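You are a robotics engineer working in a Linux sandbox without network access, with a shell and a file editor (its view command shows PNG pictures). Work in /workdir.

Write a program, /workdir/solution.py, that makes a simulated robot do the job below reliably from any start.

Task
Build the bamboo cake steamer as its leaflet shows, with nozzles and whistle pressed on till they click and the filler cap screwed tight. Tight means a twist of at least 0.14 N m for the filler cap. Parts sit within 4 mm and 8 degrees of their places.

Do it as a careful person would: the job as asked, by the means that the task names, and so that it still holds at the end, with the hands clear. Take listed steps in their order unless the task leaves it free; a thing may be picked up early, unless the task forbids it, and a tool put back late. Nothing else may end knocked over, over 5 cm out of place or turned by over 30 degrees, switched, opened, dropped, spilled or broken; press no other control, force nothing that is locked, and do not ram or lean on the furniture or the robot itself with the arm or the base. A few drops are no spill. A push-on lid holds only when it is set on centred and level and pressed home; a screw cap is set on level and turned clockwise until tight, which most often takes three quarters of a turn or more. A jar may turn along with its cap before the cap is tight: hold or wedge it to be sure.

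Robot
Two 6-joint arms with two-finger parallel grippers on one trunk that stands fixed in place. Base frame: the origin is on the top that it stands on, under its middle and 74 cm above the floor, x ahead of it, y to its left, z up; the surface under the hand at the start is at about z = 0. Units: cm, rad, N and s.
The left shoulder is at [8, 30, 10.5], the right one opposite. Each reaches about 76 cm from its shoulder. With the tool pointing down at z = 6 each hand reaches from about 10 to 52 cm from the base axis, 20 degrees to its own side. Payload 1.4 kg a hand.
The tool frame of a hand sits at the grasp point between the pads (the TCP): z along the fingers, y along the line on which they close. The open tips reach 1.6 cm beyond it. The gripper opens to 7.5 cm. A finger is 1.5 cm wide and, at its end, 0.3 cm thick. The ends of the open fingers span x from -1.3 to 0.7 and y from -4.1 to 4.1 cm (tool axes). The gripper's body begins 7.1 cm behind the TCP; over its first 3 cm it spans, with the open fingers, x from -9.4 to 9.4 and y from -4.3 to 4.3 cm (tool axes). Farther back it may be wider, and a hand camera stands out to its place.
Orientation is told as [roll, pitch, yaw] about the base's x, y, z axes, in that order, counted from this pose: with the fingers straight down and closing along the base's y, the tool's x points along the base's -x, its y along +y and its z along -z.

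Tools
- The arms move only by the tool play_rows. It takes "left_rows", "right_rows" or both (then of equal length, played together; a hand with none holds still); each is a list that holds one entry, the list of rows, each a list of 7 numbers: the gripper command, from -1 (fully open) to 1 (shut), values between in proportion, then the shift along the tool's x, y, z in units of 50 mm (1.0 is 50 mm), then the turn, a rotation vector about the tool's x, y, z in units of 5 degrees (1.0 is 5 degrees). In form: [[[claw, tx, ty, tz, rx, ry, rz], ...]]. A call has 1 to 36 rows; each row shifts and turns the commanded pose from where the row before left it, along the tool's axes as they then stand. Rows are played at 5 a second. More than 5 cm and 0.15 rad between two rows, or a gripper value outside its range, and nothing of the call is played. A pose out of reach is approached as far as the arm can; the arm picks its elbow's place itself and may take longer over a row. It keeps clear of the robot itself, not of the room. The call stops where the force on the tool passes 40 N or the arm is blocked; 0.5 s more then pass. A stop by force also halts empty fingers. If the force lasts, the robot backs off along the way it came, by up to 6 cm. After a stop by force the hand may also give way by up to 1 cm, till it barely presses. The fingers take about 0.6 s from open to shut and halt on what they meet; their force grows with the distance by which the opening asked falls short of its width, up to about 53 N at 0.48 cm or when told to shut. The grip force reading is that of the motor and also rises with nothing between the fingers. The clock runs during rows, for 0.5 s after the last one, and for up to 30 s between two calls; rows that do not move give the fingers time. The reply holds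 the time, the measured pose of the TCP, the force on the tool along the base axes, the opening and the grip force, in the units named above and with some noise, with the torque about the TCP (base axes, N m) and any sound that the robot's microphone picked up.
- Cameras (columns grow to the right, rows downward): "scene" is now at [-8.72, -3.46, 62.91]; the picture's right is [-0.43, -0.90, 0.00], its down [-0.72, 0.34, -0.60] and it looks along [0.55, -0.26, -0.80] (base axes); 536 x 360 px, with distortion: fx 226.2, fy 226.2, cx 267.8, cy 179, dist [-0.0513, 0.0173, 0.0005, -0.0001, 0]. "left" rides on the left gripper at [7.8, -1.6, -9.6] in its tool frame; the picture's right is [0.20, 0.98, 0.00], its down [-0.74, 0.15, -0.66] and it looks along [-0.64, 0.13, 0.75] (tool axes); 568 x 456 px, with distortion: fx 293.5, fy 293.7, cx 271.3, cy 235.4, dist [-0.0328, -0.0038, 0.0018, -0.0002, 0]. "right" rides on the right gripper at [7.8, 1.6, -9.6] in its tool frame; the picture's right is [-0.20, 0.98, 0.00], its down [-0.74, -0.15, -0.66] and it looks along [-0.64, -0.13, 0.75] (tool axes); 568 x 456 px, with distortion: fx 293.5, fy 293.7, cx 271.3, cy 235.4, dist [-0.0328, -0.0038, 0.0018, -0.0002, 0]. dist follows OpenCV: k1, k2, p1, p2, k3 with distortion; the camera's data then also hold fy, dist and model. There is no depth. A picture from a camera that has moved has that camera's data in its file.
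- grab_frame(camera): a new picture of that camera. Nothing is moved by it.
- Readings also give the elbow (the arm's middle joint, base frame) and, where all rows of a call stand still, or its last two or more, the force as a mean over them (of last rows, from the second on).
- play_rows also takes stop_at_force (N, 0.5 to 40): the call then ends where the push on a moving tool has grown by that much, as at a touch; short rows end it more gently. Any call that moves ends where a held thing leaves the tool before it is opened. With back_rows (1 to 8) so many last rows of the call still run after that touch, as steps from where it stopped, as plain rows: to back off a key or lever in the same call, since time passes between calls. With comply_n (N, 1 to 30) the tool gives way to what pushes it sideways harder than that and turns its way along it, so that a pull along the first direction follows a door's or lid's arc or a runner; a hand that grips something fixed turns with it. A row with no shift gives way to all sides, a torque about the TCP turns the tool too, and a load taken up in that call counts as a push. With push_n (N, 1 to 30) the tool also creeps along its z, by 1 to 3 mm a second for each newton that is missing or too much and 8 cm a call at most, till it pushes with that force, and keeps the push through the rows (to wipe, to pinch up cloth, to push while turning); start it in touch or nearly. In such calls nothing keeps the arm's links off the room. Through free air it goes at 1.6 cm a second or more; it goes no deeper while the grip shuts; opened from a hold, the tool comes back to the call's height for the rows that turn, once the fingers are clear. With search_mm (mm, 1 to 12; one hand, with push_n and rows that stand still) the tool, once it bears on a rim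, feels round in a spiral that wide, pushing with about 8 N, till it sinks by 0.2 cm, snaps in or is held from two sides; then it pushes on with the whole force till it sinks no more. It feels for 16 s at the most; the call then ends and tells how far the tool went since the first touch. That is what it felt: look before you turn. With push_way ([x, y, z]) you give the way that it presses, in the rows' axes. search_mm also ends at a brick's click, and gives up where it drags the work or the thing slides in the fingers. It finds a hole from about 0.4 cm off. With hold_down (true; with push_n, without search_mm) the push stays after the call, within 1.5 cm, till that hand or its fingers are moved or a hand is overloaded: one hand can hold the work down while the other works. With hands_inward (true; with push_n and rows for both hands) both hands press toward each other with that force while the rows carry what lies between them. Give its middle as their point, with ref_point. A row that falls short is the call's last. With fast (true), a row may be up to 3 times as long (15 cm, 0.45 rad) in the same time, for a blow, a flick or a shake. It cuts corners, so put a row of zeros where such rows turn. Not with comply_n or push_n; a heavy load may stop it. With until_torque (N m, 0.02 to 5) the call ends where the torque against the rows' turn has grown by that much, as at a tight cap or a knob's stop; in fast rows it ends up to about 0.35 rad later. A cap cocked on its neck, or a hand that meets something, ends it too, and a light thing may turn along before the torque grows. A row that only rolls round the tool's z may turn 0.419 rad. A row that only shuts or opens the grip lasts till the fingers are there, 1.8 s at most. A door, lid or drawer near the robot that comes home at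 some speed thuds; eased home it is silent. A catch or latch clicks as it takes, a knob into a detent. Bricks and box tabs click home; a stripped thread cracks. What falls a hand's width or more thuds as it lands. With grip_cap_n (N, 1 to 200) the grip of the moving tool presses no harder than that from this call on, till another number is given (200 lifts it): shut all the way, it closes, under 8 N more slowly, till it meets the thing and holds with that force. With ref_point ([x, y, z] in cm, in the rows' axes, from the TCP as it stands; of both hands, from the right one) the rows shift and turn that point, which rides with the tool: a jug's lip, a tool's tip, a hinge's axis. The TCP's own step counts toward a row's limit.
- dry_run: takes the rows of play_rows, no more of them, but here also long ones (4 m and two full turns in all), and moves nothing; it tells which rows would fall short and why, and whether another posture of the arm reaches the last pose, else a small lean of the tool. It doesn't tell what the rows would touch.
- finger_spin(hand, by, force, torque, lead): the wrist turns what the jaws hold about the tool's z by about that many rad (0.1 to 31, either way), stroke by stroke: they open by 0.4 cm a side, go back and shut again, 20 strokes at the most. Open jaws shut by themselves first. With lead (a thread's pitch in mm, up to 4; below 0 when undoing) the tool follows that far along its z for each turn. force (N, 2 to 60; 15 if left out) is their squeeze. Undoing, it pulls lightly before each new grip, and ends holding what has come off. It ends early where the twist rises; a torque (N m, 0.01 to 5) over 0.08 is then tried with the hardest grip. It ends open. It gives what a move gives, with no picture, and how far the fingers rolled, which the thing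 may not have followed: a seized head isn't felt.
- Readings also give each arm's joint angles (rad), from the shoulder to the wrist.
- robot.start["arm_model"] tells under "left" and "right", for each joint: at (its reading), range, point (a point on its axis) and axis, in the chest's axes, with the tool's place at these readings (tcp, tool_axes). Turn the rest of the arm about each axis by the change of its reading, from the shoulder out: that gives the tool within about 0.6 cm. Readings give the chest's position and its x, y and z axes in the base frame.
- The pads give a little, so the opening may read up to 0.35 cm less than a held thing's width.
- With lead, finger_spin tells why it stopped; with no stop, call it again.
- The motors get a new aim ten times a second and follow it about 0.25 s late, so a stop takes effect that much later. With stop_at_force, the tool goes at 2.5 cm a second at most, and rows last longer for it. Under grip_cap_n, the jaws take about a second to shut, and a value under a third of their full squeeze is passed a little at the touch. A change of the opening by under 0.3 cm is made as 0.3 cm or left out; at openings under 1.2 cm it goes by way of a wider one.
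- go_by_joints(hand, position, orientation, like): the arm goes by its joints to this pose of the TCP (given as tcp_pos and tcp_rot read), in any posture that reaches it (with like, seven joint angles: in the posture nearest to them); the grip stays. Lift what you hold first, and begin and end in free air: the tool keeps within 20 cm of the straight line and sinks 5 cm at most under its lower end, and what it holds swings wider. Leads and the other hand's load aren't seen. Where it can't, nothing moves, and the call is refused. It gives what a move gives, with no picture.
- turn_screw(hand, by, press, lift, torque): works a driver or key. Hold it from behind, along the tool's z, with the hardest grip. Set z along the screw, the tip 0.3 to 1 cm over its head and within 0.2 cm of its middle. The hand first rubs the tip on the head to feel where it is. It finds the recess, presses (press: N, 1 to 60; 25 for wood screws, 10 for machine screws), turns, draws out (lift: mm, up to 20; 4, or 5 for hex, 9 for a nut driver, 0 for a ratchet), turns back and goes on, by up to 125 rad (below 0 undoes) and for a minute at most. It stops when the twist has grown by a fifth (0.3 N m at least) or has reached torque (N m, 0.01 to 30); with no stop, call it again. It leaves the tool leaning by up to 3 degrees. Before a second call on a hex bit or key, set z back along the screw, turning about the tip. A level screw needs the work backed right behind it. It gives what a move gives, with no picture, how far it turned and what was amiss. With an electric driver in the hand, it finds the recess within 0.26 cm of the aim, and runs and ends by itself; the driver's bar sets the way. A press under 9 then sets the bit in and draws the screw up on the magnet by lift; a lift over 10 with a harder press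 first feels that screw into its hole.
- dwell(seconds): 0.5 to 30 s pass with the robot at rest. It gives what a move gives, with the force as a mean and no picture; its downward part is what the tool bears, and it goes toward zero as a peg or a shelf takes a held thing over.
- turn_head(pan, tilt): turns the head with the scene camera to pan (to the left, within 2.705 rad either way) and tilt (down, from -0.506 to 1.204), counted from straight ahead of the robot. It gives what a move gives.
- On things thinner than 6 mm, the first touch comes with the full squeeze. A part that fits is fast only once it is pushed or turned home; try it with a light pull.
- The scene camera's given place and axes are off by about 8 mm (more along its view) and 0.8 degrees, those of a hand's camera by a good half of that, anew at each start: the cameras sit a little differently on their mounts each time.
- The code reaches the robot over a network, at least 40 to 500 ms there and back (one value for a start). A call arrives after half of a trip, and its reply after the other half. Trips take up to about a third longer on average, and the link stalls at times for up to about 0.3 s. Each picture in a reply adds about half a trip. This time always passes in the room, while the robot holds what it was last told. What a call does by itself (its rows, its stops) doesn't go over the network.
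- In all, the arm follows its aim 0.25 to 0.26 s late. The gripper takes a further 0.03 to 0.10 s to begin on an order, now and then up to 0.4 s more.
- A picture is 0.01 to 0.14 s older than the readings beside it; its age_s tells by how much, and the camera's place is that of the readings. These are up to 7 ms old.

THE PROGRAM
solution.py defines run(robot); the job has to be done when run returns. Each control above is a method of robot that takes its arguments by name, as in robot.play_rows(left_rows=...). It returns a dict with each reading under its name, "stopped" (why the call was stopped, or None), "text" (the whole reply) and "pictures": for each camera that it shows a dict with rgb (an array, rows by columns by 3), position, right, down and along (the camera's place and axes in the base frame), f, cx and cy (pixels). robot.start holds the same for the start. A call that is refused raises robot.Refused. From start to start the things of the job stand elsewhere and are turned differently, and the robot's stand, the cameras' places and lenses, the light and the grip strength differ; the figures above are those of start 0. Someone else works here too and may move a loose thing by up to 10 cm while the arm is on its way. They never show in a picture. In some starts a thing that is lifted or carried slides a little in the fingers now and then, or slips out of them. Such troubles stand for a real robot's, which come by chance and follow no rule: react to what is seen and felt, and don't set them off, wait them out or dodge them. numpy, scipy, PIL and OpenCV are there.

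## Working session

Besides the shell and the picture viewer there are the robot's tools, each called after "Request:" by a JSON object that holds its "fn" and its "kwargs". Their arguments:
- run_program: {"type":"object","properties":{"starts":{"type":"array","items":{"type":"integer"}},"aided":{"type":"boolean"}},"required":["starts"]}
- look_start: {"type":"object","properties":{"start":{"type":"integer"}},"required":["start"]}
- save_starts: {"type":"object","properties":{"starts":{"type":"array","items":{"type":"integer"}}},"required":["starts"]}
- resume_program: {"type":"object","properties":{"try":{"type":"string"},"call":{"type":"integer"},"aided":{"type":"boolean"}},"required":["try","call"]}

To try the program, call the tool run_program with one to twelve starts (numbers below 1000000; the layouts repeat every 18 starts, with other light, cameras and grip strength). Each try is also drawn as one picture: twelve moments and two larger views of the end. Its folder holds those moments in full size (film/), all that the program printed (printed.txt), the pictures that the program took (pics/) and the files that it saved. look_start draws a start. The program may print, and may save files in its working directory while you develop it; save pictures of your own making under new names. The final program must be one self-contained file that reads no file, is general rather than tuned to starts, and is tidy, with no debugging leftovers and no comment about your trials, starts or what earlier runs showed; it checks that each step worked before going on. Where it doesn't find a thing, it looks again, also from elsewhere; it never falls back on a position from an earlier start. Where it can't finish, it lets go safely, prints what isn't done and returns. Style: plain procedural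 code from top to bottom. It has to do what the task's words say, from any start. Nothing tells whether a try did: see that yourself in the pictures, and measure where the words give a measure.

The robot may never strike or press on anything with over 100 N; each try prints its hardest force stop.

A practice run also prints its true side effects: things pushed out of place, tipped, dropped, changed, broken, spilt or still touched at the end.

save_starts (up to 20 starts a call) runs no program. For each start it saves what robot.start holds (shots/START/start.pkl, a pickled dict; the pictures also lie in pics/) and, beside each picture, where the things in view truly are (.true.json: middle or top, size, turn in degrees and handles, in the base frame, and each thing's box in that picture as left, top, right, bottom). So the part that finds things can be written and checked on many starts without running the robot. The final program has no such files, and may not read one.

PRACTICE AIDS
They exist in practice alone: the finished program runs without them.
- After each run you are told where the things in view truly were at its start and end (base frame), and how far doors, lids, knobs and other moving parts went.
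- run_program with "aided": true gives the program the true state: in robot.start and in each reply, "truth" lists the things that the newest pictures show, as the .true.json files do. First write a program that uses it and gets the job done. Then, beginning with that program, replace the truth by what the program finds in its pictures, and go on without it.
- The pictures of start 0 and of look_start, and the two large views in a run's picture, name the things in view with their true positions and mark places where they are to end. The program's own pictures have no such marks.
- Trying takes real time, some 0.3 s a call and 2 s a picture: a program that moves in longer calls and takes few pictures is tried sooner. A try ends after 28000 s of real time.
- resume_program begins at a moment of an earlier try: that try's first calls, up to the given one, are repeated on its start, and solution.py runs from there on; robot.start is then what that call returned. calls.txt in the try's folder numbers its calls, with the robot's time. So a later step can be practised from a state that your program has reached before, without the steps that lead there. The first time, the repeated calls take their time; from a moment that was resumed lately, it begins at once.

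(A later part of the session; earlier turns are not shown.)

View /workdir/v/a.png

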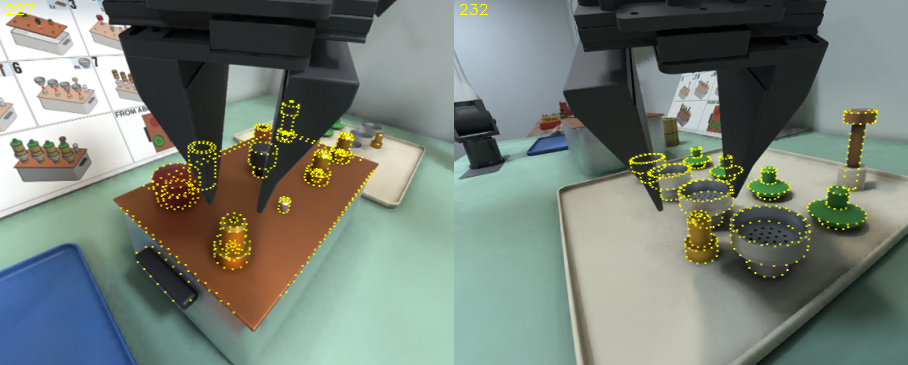

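```bash
cd /workdir && ls && wc -l src/*.py
```

```text
build.sh
dev
pics
runs
shots
solution.py
src
start0
tr.py
v
  149 src/a_geometry.py
  187 src/b_shapes.py
  165 src/c_estimate.py
  270 src/d_vision.py
  299 src/e_search.py
  300 src/f_motion.py
  375 src/g_handling.py
  262 src/h_job.py
 2007 total
```

```bash
cd /workdir && cat src/f_motion.py
```

```text
# ---------------------------------------------------------------- moving the arms

FULL_OPENING = 7.5
TOO_HARD = 60
WRIST_MOTOR = 6.3
FINGER_BALLS = 16
SHELF_HEIGHT = 48
ROW_UNITS = np.repeat([5, 5 * DEG], 3)

# How far each joint has come at the middle of a way: all alike, with the arm's swing last, or with it first.
HALFWAY = np.array([[0.5] * 6, [0.15] + [1.0] * 5, [0.85] + [0.0] * 5])


class Setback(Exception):
    """A step did not work out and has to be tried anew."""


def works(action, job, *arguments):
    """Tries an action. After a setback, the arm at work will shun the pose that it was making for."""
    try:
        action(job, *arguments)
    except Setback as setback:
        print("Setback:", setback)
        if job.busy:
            job.busy.setbacks.append(job.busy.goal)
        return False
    return True


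def other_arm(job, arm):
    return job.arms["left" if arm.hand == "right" else "right"]


def note(job, reply):
    for arm in job.arms.values():
        take_reading(job, arm, tool_reading(reply, arm.hand))
        arm.opening = reply[arm.hand + "_opening"]
        arm.force = np.array(reply.get(arm.hand + "_mean force", reply[arm.hand + "_force"]))
    job.clock = reply["clock"]
    job.clicked |= "snap" in str(reply.get("heard"))
    return reply


def play(job, arm, commands, **options):
    """Takes an arm through commanded poses, one a row, and gives the last reply."""
    rows = []
    for pose in commands:
        step = step_between(np.eye(4), inverse(arm.command) @ pose)
        count = int(max(length(step[:3]) / 4.9, length(step[3:]) / 0.148)) + 1
        rows += [[float(arm.claw), *map(float, step / count / ROW_UNITS)]] * count
        arm.command = pose
    for first in range(0, len(rows), 36):
        try:
            reply = note(job, job.robot.play_rows(**{arm.hand + "_rows": [rows[first:first + 36]]}, **options))
        except job.robot.Refused:
            arm.command = arm.reading
            raise Setback("the robot refused a move") from None
        if cut_short(reply) or "push_n" in options:
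            arm.command = arm.reading
            break
    return reply


def in_reach(job, arm, commands):
    """Asks the robot whether an arm can go through commanded poses and keep clear of the robot's own body."""
    poses = [arm.command, *commands[::-(len(commands) // 36 + 1)][::-1]]
    steps = [step_between(np.eye(4), inverse(start) @ end) for start, end in zip(poses, poses[1:])]
    rows = [[float(arm.claw), *map(float, step / ROW_UNITS)] for step in steps]
    try:
        return "fall short" not in job.robot.dry_run(**{arm.hand + "_rows": [rows]})["text"]
    except job.robot.Refused:
        return False


def cut_short(reply):
    return reply["stopped"] or "out of reach" in reply["text"]


def set_opening(job, arm, opening, **options):
    arm.claw = 1 - 2 * min(opening, FULL_OPENING) / FULL_OPENING
    return play(job, arm, [arm.command] * 3, **options)


def glide(job, arm, poses, **options):
    """Takes the tool through true poses, one a row, allowing for how far it now trails its command."""
    steps = [step_between(arm.reading, reading_for(arm, pose)) for pose in poses]
    return play(job, arm, [nudged(arm.command, step) for step in steps], **options)


def shift(job, arm, goal, pace=1.2, rest=1, **options):
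    """Moves the tool straight to a true pose."""
    start = where(arm.tool)
    step = step_between(start, goal)
    count = int(max(length(step[:3]) / pace, length(step[3:]) / 0.08)) + 1
    return glide(job, arm, [nudged(start, step * min(i / count, 1)) for i in range(1, count + rest + 1)], **options)


def strain(arm, poses):
    """0 for poses that the arm reaches with ease, over TOO_HARD for those that it does not reach."""
    joints, reach = true_joints(arm, poses)
    joints = joints - arm.wrist.errors[:6]
    room = np.minimum(joints - JOINT_LOW, JOINT_HIGH - joints).min(-1)
    return TOO_HARD * (np.clip((0.15 - room) / 0.12, 0, 9) ** 4 + np.clip((3 - reach) / 2.4, 0, 9) ** 4)


def hand_balls(arm, opening):
    """Balls (x, y, z, radius) that cover the fingers, the gripper and its camera."""
    finger = np.array([(0.2, 0.1, 1.1, 0.45), (-0.6, 0.1, 0.6, 0.45), (0.2, 0.2, -0.6, 0.55), (-2, 0.1, -1, 0.55),
                       (0, 0.7, -2.8, 0.8), (-3.8, 0.2, -3, 0.7), (-0.3, 1.3, -5.2, 1.3), (-5.5, 0.6, -5.5, 1.2)])
    body = [(x, y, -8, 1.8) for x in (-0.3, -4, -7.8) for y in (-3, 0, 3)]
    body += [(-4.4, 0, -12, 4), (-4.4, 0, -16.6, 4.5), (4, arm.mount[1, 3] / 2, -13, 1.5)]
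    camera = np.r_[arm.mount[:3, 3] - arm.mount[:3, 2], 2.2]
    return np.vstack([(finger + (0, opening / 2, 0, 0)) * (1, side, 1, 1) for side in (-1, 1)] + [body, camera])


def load_balls(part):
    form = SHAPES[part.kind]
    if part.kind in LARGE:
        rim = form.edges[::5, :3]
        points, radius = np.vstack([rim, rim * (1, 1, 0), rim[::2] * (0.5, 0.5, 0)]), 0.2
    else:
        points, radius = np.outer(np.linspace(0.6 * form.radius, form.height - 1, 3), UP), form.radius
    return np.c_[apply(part.pose, points), np.full(len(points), radius)]


def gap_to_rod(points, start, end):
    along = np.clip(np.sum((points - start) * (end - start), -1) / np.sum((end - start) ** 2, -1), 0, 1)
    return length(points - start - along[..., None] * (end - start))


def crowding(job, arm, poses, balls, margin, but, other_tool, leeway=0.0):
    """For each tool pose, how much nearer than the margin the arm comes to the things, the walls, the shelf over
    the bench, the other arm and itself. The leeway is granted toward what is only roughly known."""
    _, links, directions = arm_chain(true_joints(arm, poses)[0])
    links[..., 4, :] += WRIST_MOTOR * directions[..., 4, :]
    links = apply(arm.foot.pose, links)
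    forearm = np.linspace(links[..., 2, :], links[..., 3, :], 4, axis=-2)
    points = np.concatenate([apply(poses, balls[:, :3]), forearm, links[..., 4:5, :]], -2)
    radii = np.r_[balls[:, 3], 5, 4, 4, 4.5, 3.8]
    x, y, z = np.moveaxis(points, -1, 0)
    exact = [z] + [gap_to(form, pose, points) for form, pose in standing_things(job, but)]
    rough = [y - job.floor.right - 1.5, job.floor.back + 0.3 * z - x]
    rough += 3 * [np.maximum(job.floor.back - 6 - x, SHELF_HEIGHT - z)]
    rough.append(np.min([gap_to_rod(points, start, end) - radius - 1.7
                         for start, end, radius in arm_rods(other_arm(job, arm), other_tool)], 0))
    gaps = [np.min(gap - radii, -1) for gap in exact] + [np.min(gap - radii, -1) + leeway for gap in rough]
    own = gap_to_rod(points[..., :len(balls), :], links[..., 1:2, :], links[..., 2:3, :]) - 5.5
    gaps.append(np.min(own - balls[:, 3], -1) + leeway)
    return np.sum(np.clip(margin - np.array(gaps), 0, None) ** 2, 0)


def ways_up(arm, pose):
    """Joint angles for poses ever higher above this one, drawn in and tilted as far as the reach asks."""
    out = unit((pose[:3, 3] - arm.foot.pose[:3, 3]) * (1, 1, 0))
    ease = np.arange(12.0)
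    low, high = JOINT_LOW + arm.wrist.errors[:6] + 0.12, JOINT_HIGH + arm.wrist.errors[:6] - 0.12
    ways = [true_joints(arm, pose)[0]]
    for height, inward in ((3, 0), (6, 0), (10, 0), (14, 0), (19, 0), (0, 10), (15, 10)):
        poses = pose_of(pose[:3, 3] + height * UP - np.outer(inward + 0.7 * ease, out),
                        turn(np.outer(4 * DEG * ease, np.cross(out, UP))) @ pose[:3, :3])
        ways.append(np.clip(true_joints(arm, poses[np.argmin(strain(arm, poses) + 0.3 * ease)])[0], low, high))
    return ways


def routes(job, arm, goal):
    """The few best ways to a goal: joint angles, closely spaced, and whether the way keeps clear of everything."""
    start, other_tool = where(arm.tool), where(other_arm(job, arm).tool)
    hand = hand_balls(arm, arm.opening if arm.held else FULL_OPENING * (1 - arm.claw) / 2)
    balls = np.vstack([hand, load_balls(arm.held)]) if arm.held else hand
    ups, downs = np.array(ways_up(arm, start)), np.array(ways_up(arm, goal))

    def cost(first, last, count):
        joints = np.linspace(first, last, count, axis=-2)
        poses = arm.foot.pose @ arm_chain(joints)[0]
        steps = np.diff(poses[..., :3, 3], axis=-2)
        way = length(steps).sum(-1) + 6 * length(last - first)
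        near = crowding(job, arm, poses, balls, 3, [arm.held], other_tool).mean(-1)
        low = np.sum(np.clip(11 - poses[..., 1:, 2, 3], 0, None) * length(steps[..., :2]), -1)
        return way * (1 + 2 * near) + 0.25 * low

    middles = ups[:, None] + (downs - ups[:, None]) * HALFWAY[:, None, None]
    costs = cost(ups[:, None], middles, 12) + cost(middles, downs, 12)
    costs += cost(ups[0], ups, 7)[:, None] + cost(downs, downs[0], 7)
    for index in costs.argsort(axis=None)[[0, 1, 3, 7, 15]]:
        manner, up, down = np.unravel_index(index, costs.shape)
        corners = [ups[0], ups[up], middles[manner, up, down], downs[down], downs[0]]
        joints = np.vstack([np.linspace(first, last, 45) for first, last in zip(corners, corners[1:])])
        overlap = crowding(job, arm, arm.foot.pose @ arm_chain(joints)[0], balls, 0, [arm.held], other_tool, 1.2)
        job.overlap = overlap.max(), overlap[0], overlap[-1]  # DEV
        yield joints, np.sqrt(overlap.max()) < 0.1 + np.sqrt(overlap[0])


def commands_along(arm, joints, pace):
    """Commanded poses along a route that start gently, go on at this pace and come to rest."""
    poses = arm.foot.pose @ arm_chain(joints)[0]
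    turns = length(turn_vector(poses[1:, :3, :3] @ np.swapaxes(poses[:-1, :3, :3], 1, 2)))
    effort = np.r_[0, np.cumsum(np.maximum(length(np.diff(poses[:, :3, 3], axis=0)), 30 * turns) / pace)]
    count = int(effort[-1]) + 3
    speeds = np.minimum(np.minimum(np.arange(count) + 1, count - np.arange(count)), 3)
    marks = np.cumsum([*speeds, 0, 0]) / speeds.sum() * effort[-1]
    joints = np.transpose([np.interp(marks, effort, angles) for angles in joints.T])
    return [reading_for(arm, pose) for pose in arm.foot.pose @ arm_chain(joints)[0]]


def clear_way(job, arm, goal, pace, onward):
    """Commanded poses along the best route that touches nothing and from whose end the onward poses are in reach."""
    for joints, clear in routes(job, arm, goal):
        commands = commands_along(arm, joints, pace)
        if clear and in_reach(job, arm, commands + [reading_for(arm, pose) for pose in onward]):
            return commands
    return None


def travel(job, arm, goal, opening=FULL_OPENING, pace=3.5, onward=(), groping=False):
    """Moves the tool through free air to a true pose. Where no way is surely clear, it may grope along the best."""
    arm.goal = goal
    if length(arm.force) < 3 and length(step_between(arm.command, arm.reading) * (1, 1, 1, 20, 20, 20)) > 0.5:
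        arm.command = arm.reading
    if not arm.held:
        arm.claw = 1 - 2 * opening / FULL_OPENING
    commands = clear_way(job, arm, goal, pace, onward)
    if commands:
        reply = play(job, arm, commands)
    elif groping:
        reply = play(job, arm, commands_along(arm, next(routes(job, arm, goal))[0], pace), stop_at_force=10)
    else:
        raise Setback("there is no clear way for the arm")
    if cut_short(reply):
        raise Setback("a move was cut short")
    if length(arm.command[:3, 3] - arm.reading[:3, 3]) > 1.2:
        raise Setback("the arm fell short of its goal")


def rest_pose(job, arm, swing=None):
    if swing is None:
        swing = 115 * DEG if arm.hand == "left" else -85 * DEG if job.floor.right < -76 else 0.0
    reach = 42 if swing > 90 * DEG else 34
    return pose_of(arm.foot.pose[:3, 3] + (reach * np.cos(swing), reach * np.sin(swing), 27), tool_axes(swing, 35 * DEG))


def park(job, arm, swing=None):
    """Takes a hand up and away from the work."""
    goal = rest_pose(job, arm, swing)
    if length(goal[:3, 3] - where(arm.tool)[:3, 3]) > 5:
        travel(job, arm, goal, groping=True)


def call_on(job, arm):
    """Gives the bench to one arm."""
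    job.busy = arm
    park(job, other_arm(job, arm))


YAWS = np.arange(-180, 180, 10) * DEG


def heading_to(arm, point):
    way = point - arm.foot.pose[:3, 3]
    return np.arctan2(way[..., 1], way[..., 0])


def awkwardness(job, arm, poses, opening, but=(), margin=1.3, aside=0.0):
    """How badly tool poses suit the arm and the things about them. Best are those that are turned by aside from
    the arm and unlike any at which it met with a setback."""
    twist = wrapped(yaw_of(poses) - heading_to(arm, poses[..., :3, 3]) - aside)
    near = crowding(job, arm, poses, hand_balls(arm, opening), margin, but, rest_pose(job, other_arm(job, arm)))
    costs = strain(arm, poses) + twist**2 + 12 * near
    for pose in arm.setbacks:
        apart = (poses - pose)[..., :3, :] ** 2
        costs = costs + np.exp(-apart[..., 3].sum(-1) / 50) * (4 + 10 * np.exp(-apart[..., :3].sum((-1, -2)) / 0.6))
    return costs


def viewpoint(job, arm, point, aside=0.0):
    """How badly the best view of a point suits an arm, and the tool pose for it."""
    leans, rolls, nods, spans = [grid.ravel() for grid in np.meshgrid(
        np.arange(-5, 46, 10) * DEG, np.arange(-100, 101, 20) * DEG, np.array([15, 27, 40]) * DEG, [22, 27, 34])]
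    axes = tool_axes(heading_to(arm, point) + 0 * leans, leans) @ turn(np.outer(-rolls, UP))
    sights = arm.mount[:3, 3] + spans[:, None] * np.c_[-np.sin(nods), 0 * nods, np.cos(nods)]
    poses = pose_of(point - np.einsum("nij,nj->ni", axes, sights), axes)
    eyes = (poses @ arm.mount)[:, :3, 3]
    hidden = np.any([hidden_by(*thing, eyes, point) for thing in standing_things(job)], 0)
    costs = awkwardness(job, arm, poses, FULL_OPENING, (), 3.5, aside) + 15 * hidden + 0.3 * (spans - 22)
    costs += 3 * abs(nods - 27 * DEG) + 3 * abs(leans - 15 * DEG) + 2 * np.clip(11 - poses[:, 2, 3], 0, None) ** 2
    return costs.min(), poses[costs.argmin()]


def look_at(job, arms, point, aside=0.0, wanted=None):
    """Looks at a point with the hand that gets the best view of it. None if it is beyond all these arms."""
    for _ in range(3):
        views = [(*viewpoint(job, arm, point, aside), arm) for arm in arms]
        cost, pose, arm = min(views, key=lambda view: view[0] + 3 * (view[2] is not job.busy))
        if cost > 40:
            break
        call_on(job, arm)
        if works(travel, job, arm, pose):
            return look(job, arm.hand, wanted)
    return None
```

```bash
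cd /workdir && cat src/g_handling.py
```

```text
# ---------------------------------------------------------------- handling the parts

PAD = np.array([0.0, 0.0, 0.9])
TILTS = np.arange(10, 41, 5) * DEG
STEEP_TILTS = np.arange(-60, 61, 4) * DEG


def leaflet_step(base, places, height, width, depth, push, yaws=(0.0,)):
    """On which part and where on it a part goes, at which height it is held and how wide it is there,
    how deep it goes onto or into its seat, and how hard it is pushed to make it enter."""
    return Record(base=base, poses=[upright(place, yaw) for place in places for yaw in yaws],
                  height=height, width=width, depth=depth, push=push)


STEPS = {
    "deck": leaflet_step("boiler", [UP * DECK_SEAT], 3.1, 2.7, 0.8, 5, yaws=(0.0, np.pi)),
    "whistle": leaflet_step("deck", [WHISTLE_AT], 4.1, 2.06, 0.9, 5),
    "cap": leaflet_step("deck", [NECK_AT + UP * 0.65], 1.7, 3.84, 0.45, 6),
    "nozzle": leaflet_step("deck", STUBS_AT, 2.5, 1.58, 1.1, 18),
    "rod": leaflet_step("deck", [HOLDER_AT], 7.4, 2.66, 2.85, 5),
    "cup": leaflet_step("nozzle", [UP * 1.65], 2.3, 4.7, 1.55, 5),
    "tube": leaflet_step("cup", [UP * 1.9], 4.9, 3.88, 1.2, 3),
    "stopper": leaflet_step("tube", [UP * 5.38], 2.65, 1.48, 0.85, 3),
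}
WIDEST_AT = {"whistle": 4.1, "cap": 1.5, "nozzle": 1.0, "rod": 7.4, "cup": 2.3, "tube": 4.7, "stopper": 1.2}
CLICKING = ("whistle", "nozzle")
PROBES = 0.19 * np.array([(0, 0), (-1, 0), (0, 1), (1, 0), (0, -1), (-2, 0), (-1, 1), (-1, -1), (1.6, 0.6)])


def open_for(part):
    form = SHAPES[part.kind]
    return min(max(2 * form.radius, form.height) + 2 if part.fallen else STEPS[part.kind].width + 2.6, FULL_OPENING)


def before(grip):
    """Where the hand stops for a last look on its way to a grip."""
    yaw = yaw_of(grip)
    return pose_of(np.stack([-2 * np.cos(yaw), -2 * np.sin(yaw), 3.8 + 0 * yaw], -1)) @ grip


def holds(kind, yaws=YAWS, tilts=TILTS):
    """The ways to hold a part, as tool poses in the part's frame, by tilt and yaw."""
    axes = tool_axes(*np.meshgrid(yaws, tilts))
    middle = np.r_[KNOB_AT[:2] if kind == "deck" else (0, 0), STEPS[kind].height]
    return pose_of(middle - axes @ PAD, axes)


def taking_costs(job, arm, part, hold):
    poses = where(part) @ hold
    costs = sum(awkwardness(job, arm, pose, open_for(part), [part]) for pose in (poses, before(poses)))
    tilts = np.pi - lean_of(poses)
    return costs / 2 + strain(arm, raised(poses, 3)) + ((tilts - 18 * DEG) / (12 * DEG)) ** 2


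def setting_costs(job, arm, kind, poses):
    """How badly these tool poses suit for setting a part down."""
    step = STEPS[kind]
    return awkwardness(job, arm, poses, step.width + 1, [arm.held]) + strain(arm, raised(poses, step.depth + 1.8))


def grips(arm, part):
    if part.fallen:
        return 0.9 < arm.opening < open_for(part) - 0.7
    return abs(arm.opening - STEPS[part.kind].width + 0.15) < 0.4


def check_hold(arm):
    if not grips(arm, arm.held):
        raise Setback(f"the {arm.held.kind} has slipped out of the fingers")
    arm.held.gripped_at = where(arm.held)[:3, 3]


def close_on(job, arm, part, grip):
    """Brings the open fingers round a part and shuts them."""
    shift(job, arm, grip, stop_at_force=8)
    if length(where(arm.tool)[:3, 3] - grip[:3, 3]) > 0.15 and length(arm.force) < 6:
        shift(job, arm, grip, stop_at_force=8)
    if length(where(arm.tool)[:3, 3] - grip[:3, 3]) < 0.45:
        set_opening(job, arm, 0)
    if not grips(arm, part):
        set_opening(job, arm, open_for(part))
        shift(job, arm, before(grip))
        add_doubt(job, part, drift(part))
        raise Setback(f"the fingers did not get round the {part.kind}")


def take(job, arm, part, hold):
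    """Picks a part up, after a look at it from close by."""
    call_on(job, arm)
    planned, cost = where(part) @ hold, taking_costs(job, arm, part, hold)
    travel(job, arm, before(planned), open_for(part), onward=[planned, raised(planned, 3.4)])
    look(job, arm.hand, part)
    if part.kind not in LARGE:
        part.pose = min(part.pose @ upright((0, 0, 0), np.arange(360) * DEG),
                        key=lambda pose: length(step_between(planned, where(part.parent) @ pose @ hold)[3:]))
    moved = length(step_between(planned, where(part) @ hold) * (1, 1, 1, 4, 4, 4))
    if part.lost or moved > 1.5 or taking_costs(job, arm, part, hold) > cost + 15:
        raise Setback(f"things have changed round the {part.kind}")
    if moved > 0.5:
        shift(job, arm, before(where(part) @ hold))
    close_on(job, arm, part, where(part) @ hold)
    part.origin = None if part.parent else Record(base=None, pose=where(part))
    pose = inverse(where(arm.tool)) @ where(part)
    pose[1, 3] -= (pose @ hold)[1, 3]
    put(job, part, arm.tool, where(arm.tool) @ pose, doubt(0.1, 0.3, 1.5, 1.5))
    arm.held, part.dropped, part.hunts = part, None, 0
    check_hold(arm)
    shift(job, arm, raised(where(arm.tool), 3.4))
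    check_hold(arm)


def carrying(part, place, height=0.0):
    """The tool pose with which the held part is this high over a place."""
    return raised(place, height) @ inverse(part.pose)


def place_of(seat):
    return where(seat.base) @ seat.pose


def height_over(part, seat):
    return (where(part) - place_of(seat))[2, 3]


def aim_for(job, seat):
    """A seat's place made level and, where a stack has play, drawn toward the plumb line of its stub."""
    point = place_of(seat)[:3, 3]
    if seat.base and seat.base.kind in ("cup", "tube"):
        ways = (apply((where(job.deck) + place_of(job.deck.seat)) / 2, STUBS_AT) - point) * (1, 1, 0)
        point = point + unit(min(ways, key=length)) * min(length(ways).min(), 0.15)
    return upright(point, yaw_of(place_of(seat)))


def line_up(job, arm, seat, depth):
    """Brings the held part to just above its seat, by pictures of both. Gives its place, turned to suit the hand."""
    part = arm.held
    if not known(seat.base):
        raise Setback("the steamer is not where it was")
    spins = upright((0, 0, 0), np.zeros(1) if part.kind in LARGE else YAWS)
    spin = spins[setting_costs(job, arm, part.kind, carrying(part, place_of(seat) @ spins)).argmin()]
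    home = carrying(part, place_of(seat) @ spin)
    travel(job, arm, raised(home, depth + 1.8), pace=2 if part.kind in LARGE else 3, onward=[home])
    for _ in range(5):
        check_hold(arm)
        add_doubt(job, part, doubt(0.02, 0.2, 0.5, 0.5))
        look(job, arm.hand, job.deck if rides_on(seat.base, job.deck) else None)
        if not known(seat.base):
            raise Setback("the steamer is not where it was")
        place = aim_for(job, seat) @ spin
        miss = step_between(where(part), raised(place, depth + 0.7))
        if length(miss[:3]) < 0.3 and length(miss[3:]) * SHAPES[part.kind].radius < 0.25:
            return place
        shift(job, arm, carrying(part, place, depth + (0.7 if length(miss[:2]) < 1 else 1.8)))
    raise Setback(f"the {part.kind} could not be lined up")


def lower(job, arm, place, depth):
    """Lowers the held part till it touches."""
    part = arm.held
    for height in (0.55, 0.45, 0.4):
        shift(job, arm, carrying(part, place, depth + height))
        if length((where(part) - place)[:2, 3]) < 0.05:
            break
    shift(job, arm, carrying(part, place, -0.6), pace=0.25, rest=0, stop_at_force=4)
    check_hold(arm)


def downward(arm):
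    return [float(value) for value in -where(arm.tool)[2, :3]]


def press(job, arm, force):
    """Presses straight down and eases off again."""
    play(job, arm, [arm.command] * 10, push_n=force, push_way=downward(arm))
    play(job, arm, [arm.command] * 7, push_n=1, push_way=downward(arm))
    check_hold(arm)


def feel_for_seat(job, arm, seat, place):
    """Lowers the held part at a place, and then a little beside it, till it sinks into its seat."""
    part, step = arm.held, STEPS[arm.held.kind]
    for probe in PROBES:
        lower(job, arm, pose_of(turn(UP * yaw_of(where(arm.tool)))[:, :2] @ probe) @ place, step.depth)
        if height_over(part, seat) > 0.3 or part is job.cap:
            press(job, arm, step.push)
        if height_over(part, seat) < min(0.68 * step.depth, 0.55) or job.clicked:
            return True
        shift(job, arm, raised(where(arm.tool), 0.7))
    return False


def seat_part(job, arm, seat):
    """Sets the held part on its seat and pushes it home. False if it stays too high or does not click."""
    kind, job.clicked = arm.held.kind, False
    if not feel_for_seat(job, arm, seat, line_up(job, arm, seat, STEPS[kind].depth)):
        return False
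    for force in (18, 25, 30):
        if kind in CLICKING and not job.clicked:
            press(job, arm, force)
    return job.clicked or kind not in CLICKING


def let_go(job, arm, seat):
    """Opens the fingers a little, draws back and looks at the part that was set down."""
    part = arm.held
    pose = upright(np.r_[(where(part) + place_of(seat))[:2, 3] / 2, place_of(seat)[2, 3]], yaw_of(where(part)))
    put(job, part, seat.base, pose, doubt(0.15, 0.1, 6 / max(SHAPES[part.kind].radius, 3), 1))
    arm.held = None
    set_opening(job, arm, STEPS[part.kind].width + 1)
    shift(job, arm, raised(where(arm.tool), 3))
    look(job, arm.hand)


def sits(part, seat):
    """Whether a part is, by the pictures, on its seat."""
    pose = inverse(place_of(seat)) @ where(part)
    lean = lean_of(pose)
    return length(pose[:2, 3]) < 0.4 and lean < 7 * DEG and pose[2, 3] + 0.6 * lean * SHAPES[part.kind].radius < 0.4


def set_down(job, arm, seat):
    """Sets the held part on a seat, or on the bench for a seat with no base, and lets go of it."""
    part = arm.held
    if seat.base is None:
        lower(job, arm, line_up(job, arm, seat, 0), 0)
        return let_go(job, arm, seat)
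    for _ in range(3):
        if seat_part(job, arm, seat):
            break
        shift(job, arm, raised(where(arm.tool), STEPS[part.kind].depth + 1.8 - height_over(part, seat)))
        add_doubt(job, part, drift(part))
    else:
        raise Setback(f"the {part.kind} does not go home")
    let_go(job, arm, seat)
    if part.kind in CLICKING:
        put(job, part, seat.base, place_of(seat), doubt(0.02, 0.02, 0.3, 0.3))
    elif part.seen is False:
        lose(job, part)
    if part.lost or not sits(part, seat):
        raise Setback(f"the {part.kind} does not sit right")
    part.seat = seat
    if part is job.deck:
        boiler, deck = where(job.boiler), where(part)
        put(job, part, None, upright(np.r_[deck[:2, 3], DECK_SEAT], yaw_of(deck)), doubt(0.3, 0.03, 0.1, 1))
        put(job, job.boiler, part, boiler, doubt(0.1, 0.03, 0.1, 0.5))


def let_fall(job, arm):
    """Opens a hand whose part has slipped out or is to find its own rest, and draws back."""
    part, arm.held = arm.held, None
    pose = where(part)
    pose[2, 3] = resting(part.kind, pose[:3, :3], 0)[2, 3]
    put(job, part, None, pose, np.zeros(6))
    part.lost, part.dropped = True, [pose[:3, 3], part.gripped_at]
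    set_opening(job, arm, arm.opening + 1.2)
    if strain(arm, raised(where(arm.tool), 3.6)) < TOO_HARD:
        shift(job, arm, raised(where(arm.tool), 3.6))


def steep_costs(job, arm, part, poses):
    """How badly tool poses suit that may be tilted so far that the gripper's body nears the ground."""
    body = hand_balls(arm, 0)[FINGER_BALLS:]
    lowest = np.min(apply(poses, body[:, :3])[..., 2] - body[:, 3], -1)
    costs = awkwardness(job, arm, poses, open_for(part), [part], margin=0.9) + strain(arm, raised(poses, 3.6))
    return costs + 30 * np.clip(TRAY_RIM + 0.6 - lowest, 0, None) ** 2


def righting_hold(job, arm, part):
    """The cost of an arm's best grip on a fallen part, and that grip: across it, as much from its top as can be,
    or else by its two ends."""
    form, pose = SHAPES[part.kind], where(part)
    lean, heading = lean_of(pose), np.arctan2(pose[1, 2], pose[0, 2])
    by_ends = abs(lean - 90 * DEG) < 15 * DEG and form.height < FULL_OPENING - 1
    yaws = YAWS if lean > 165 * DEG else heading + np.arange(0, 360, 90 if by_ends else 180) * DEG
    axes = tool_axes(*np.meshgrid(yaws, STEEP_TILTS)).reshape(-1, 3, 3)
    lengthwise = abs(axes[:, :, 1] @ pose[:3, 2]) > 0.7
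    pads = apply(pose, np.outer(np.where(lengthwise, form.height / 2, WIDEST_AT[part.kind]), UP))
    pads[:, 2] = np.maximum(pads[:, 2], ground_height(job, pads) + 1.2)
    poses = pose_of(pads - axes @ PAD, axes)
    from_top = np.arccos(np.clip(-axes[:, :, 2] @ pose[:3, 2], -1, 1))
    costs = np.maximum(steep_costs(job, arm, part, poses), steep_costs(job, arm, part, before(poses)))
    costs += 2 * TOO_HARD * (costs > 45) + np.maximum(from_top / DEG, 25) / 4
    costs += lengthwise * (3 + 5 * length(axes[:, :2, 2]))
    return costs.min(), inverse(pose) @ poses[costs.argmin()]


def righting_place(job, arm):
    """Where to set a fallen part that is held: upright if the hand can turn it so far, else lying as near to
    upright as can be, with its top toward the arm."""
    part, form = arm.held, SHAPES[arm.held.kind]
    tilts = STEEP_TILTS + np.arctan2(-part.pose[0, 2], -part.pose[2, 2]) % (4 * DEG)
    axes = tool_axes(*np.meshgrid(YAWS, tilts)).reshape(-1, 3, 3) @ part.pose[:3, :3]
    spots = spare_spots(job, part, [arm])[:, None]
    places = pose_of(spots) @ resting(part.kind, axes, WIDEST_AT[part.kind])
    rests = np.array([0] + FALLEN_LEANS[part.kind]) * DEG
    topple = (lean_of(places)[..., None] - rests) * form.height / form.pieces[0].rings[:2, 0].max()
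    costs = np.min(8 * topple**2 + 14 * rests, -1) + steep_costs(job, arm, part, carrying(part, places))
    costs += 4 * np.sum(axes[:, :, 2] * unit(spots - arm.foot.pose[:3, 3]), -1) + 2 * np.arange(len(spots))[:, None]
    job.cost = costs.min()  # DEV
    return places[np.unravel_index(costs.argmin(), costs.shape)]


def set_upright(job, arm):
    part = arm.held
    add_doubt(job, part, doubt(0.15, 0.1, 3, 3))
    look(job, arm.hand)
    place = righting_place(job, arm)
    travel(job, arm, carrying(part, place, 2.5), pace=3, onward=[carrying(part, place)])
    lower(job, arm, place, 0)
    let_fall(job, arm)
    look(job, arm.hand)


def stand_up(job, part):
    """Looks at a fallen part once more, picks it up and sets it on its foot, or nearer to that."""
    form, pose = SHAPES[part.kind], where(part)
    top = apply(pose, UP * form.height / 2)[0] + UP * (form.radius + 1.2)
    look_at(job, job.arms.values(), top, job.chance.uniform(-0.8, 0.8), part)
    if part.lost or not part.fallen or length((where(part) - pose)[:3, 3]) > 3:
        raise Setback(f"the {part.kind} does not lie as it seemed to")
    arm = min(job.arms.values(), key=lambda arm: righting_hold(job, arm, part)[0])
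    cost, hold = righting_hold(job, arm, part)
    if cost > 2 * TOO_HARD:
        lose(job, part)
        raise Setback(f"no arm gets at the fallen {part.kind}")
    take(job, arm, part, hold)
    set_upright(job, arm)


def widest_stroke(job, arm, place):
    """The longest clockwise row of tool poses in which the arm can hold a cap at this place."""
    poses = place @ holds("cap", heading_to(arm, place[:3, 3]) - yaw_of(place) - 0.125 * np.arange(-14, 15))
    costs = awkwardness(job, arm, poses, STEPS["cap"].width + 1.4, [job.cap], margin=0.9)
    costs += strain(arm, before(poses)) / 3 + strain(arm, raised(poses, 3)) / 3
    rows = [poses[tilt, list(run)] for tilt in range(len(TILTS))
            for free, run in itertools.groupby(range(poses.shape[1]), lambda i: costs[tilt, i] < 10) if free]
    return max(rows, key=len, default=[])


def tighten(job):
    """Screws the cap down stroke by stroke, till it holds against a twist well over the one asked for."""
    neck = pose_of(NECK_AT + UP * 0.25)
    arm = max(job.arms.values(), key=lambda arm: len(widest_stroke(job, arm, where(job.deck) @ neck)) + 6 * (arm is job.busy))
    stroke = widest_stroke(job, arm, where(job.deck) @ neck)
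    if len(stroke) < 6:
        raise Setback("no arm can turn the cap")
    stroke = inverse(where(job.deck)) @ stroke
    call_on(job, arm)
    travel(job, arm, before(where(job.deck) @ stroke[0]), STEPS["cap"].width + 1.4)
    planned = where(job.cap)
    look(job, arm.hand, job.deck)
    if job.deck.lost or length((where(job.cap) - planned)[:3, 3]) > 1:
        raise Setback("the steamer is not where it was")
    for _ in range(3 + 150 // (len(stroke) - 3)):
        close_on(job, arm, job.cap, where(job.deck) @ stroke[0])
        push = dict(push_n=4, push_way=downward(arm))
        if glide(job, arm, where(job.deck) @ stroke[1:-2], until_torque=0.3, **push)["stopped"]:
            middle = where(job.deck) @ neck
            onward = middle @ upright((0, 0, 0), -0.07 * np.array([1, 2, 3, 3])) @ inverse(middle) @ where(arm.tool)
            job.tight = glide(job, arm, onward, **push)[arm.hand + "_moment"][2] > 0.32 and grips(arm, job.cap)
        set_opening(job, arm, STEPS["cap"].width + 1.4)
        add_doubt(job, job.cap, doubt(0, 0.2, 0, 0))
        if job.tight:
            job.cap.seat.pose = pose_of(NECK_AT)
            put(job, job.cap, job.deck, place_of(job.cap.seat), doubt(0.05, 0.3, 1, 1))
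            break
        reached = np.argmin(abs(wrapped(yaw_of(where(job.deck) @ stroke) - yaw_of(where(arm.tool)))))
        glide(job, arm, raised(where(job.deck) @ stroke[reached::-1], 0.5))
    shift(job, arm, raised(where(arm.tool), 3))
    look(job, arm.hand)
    if not (job.tight and sits(job.cap, job.cap.seat)):
        job.tight, job.cap.seat = False, None
        raise Setback("the cap does not screw down")
```

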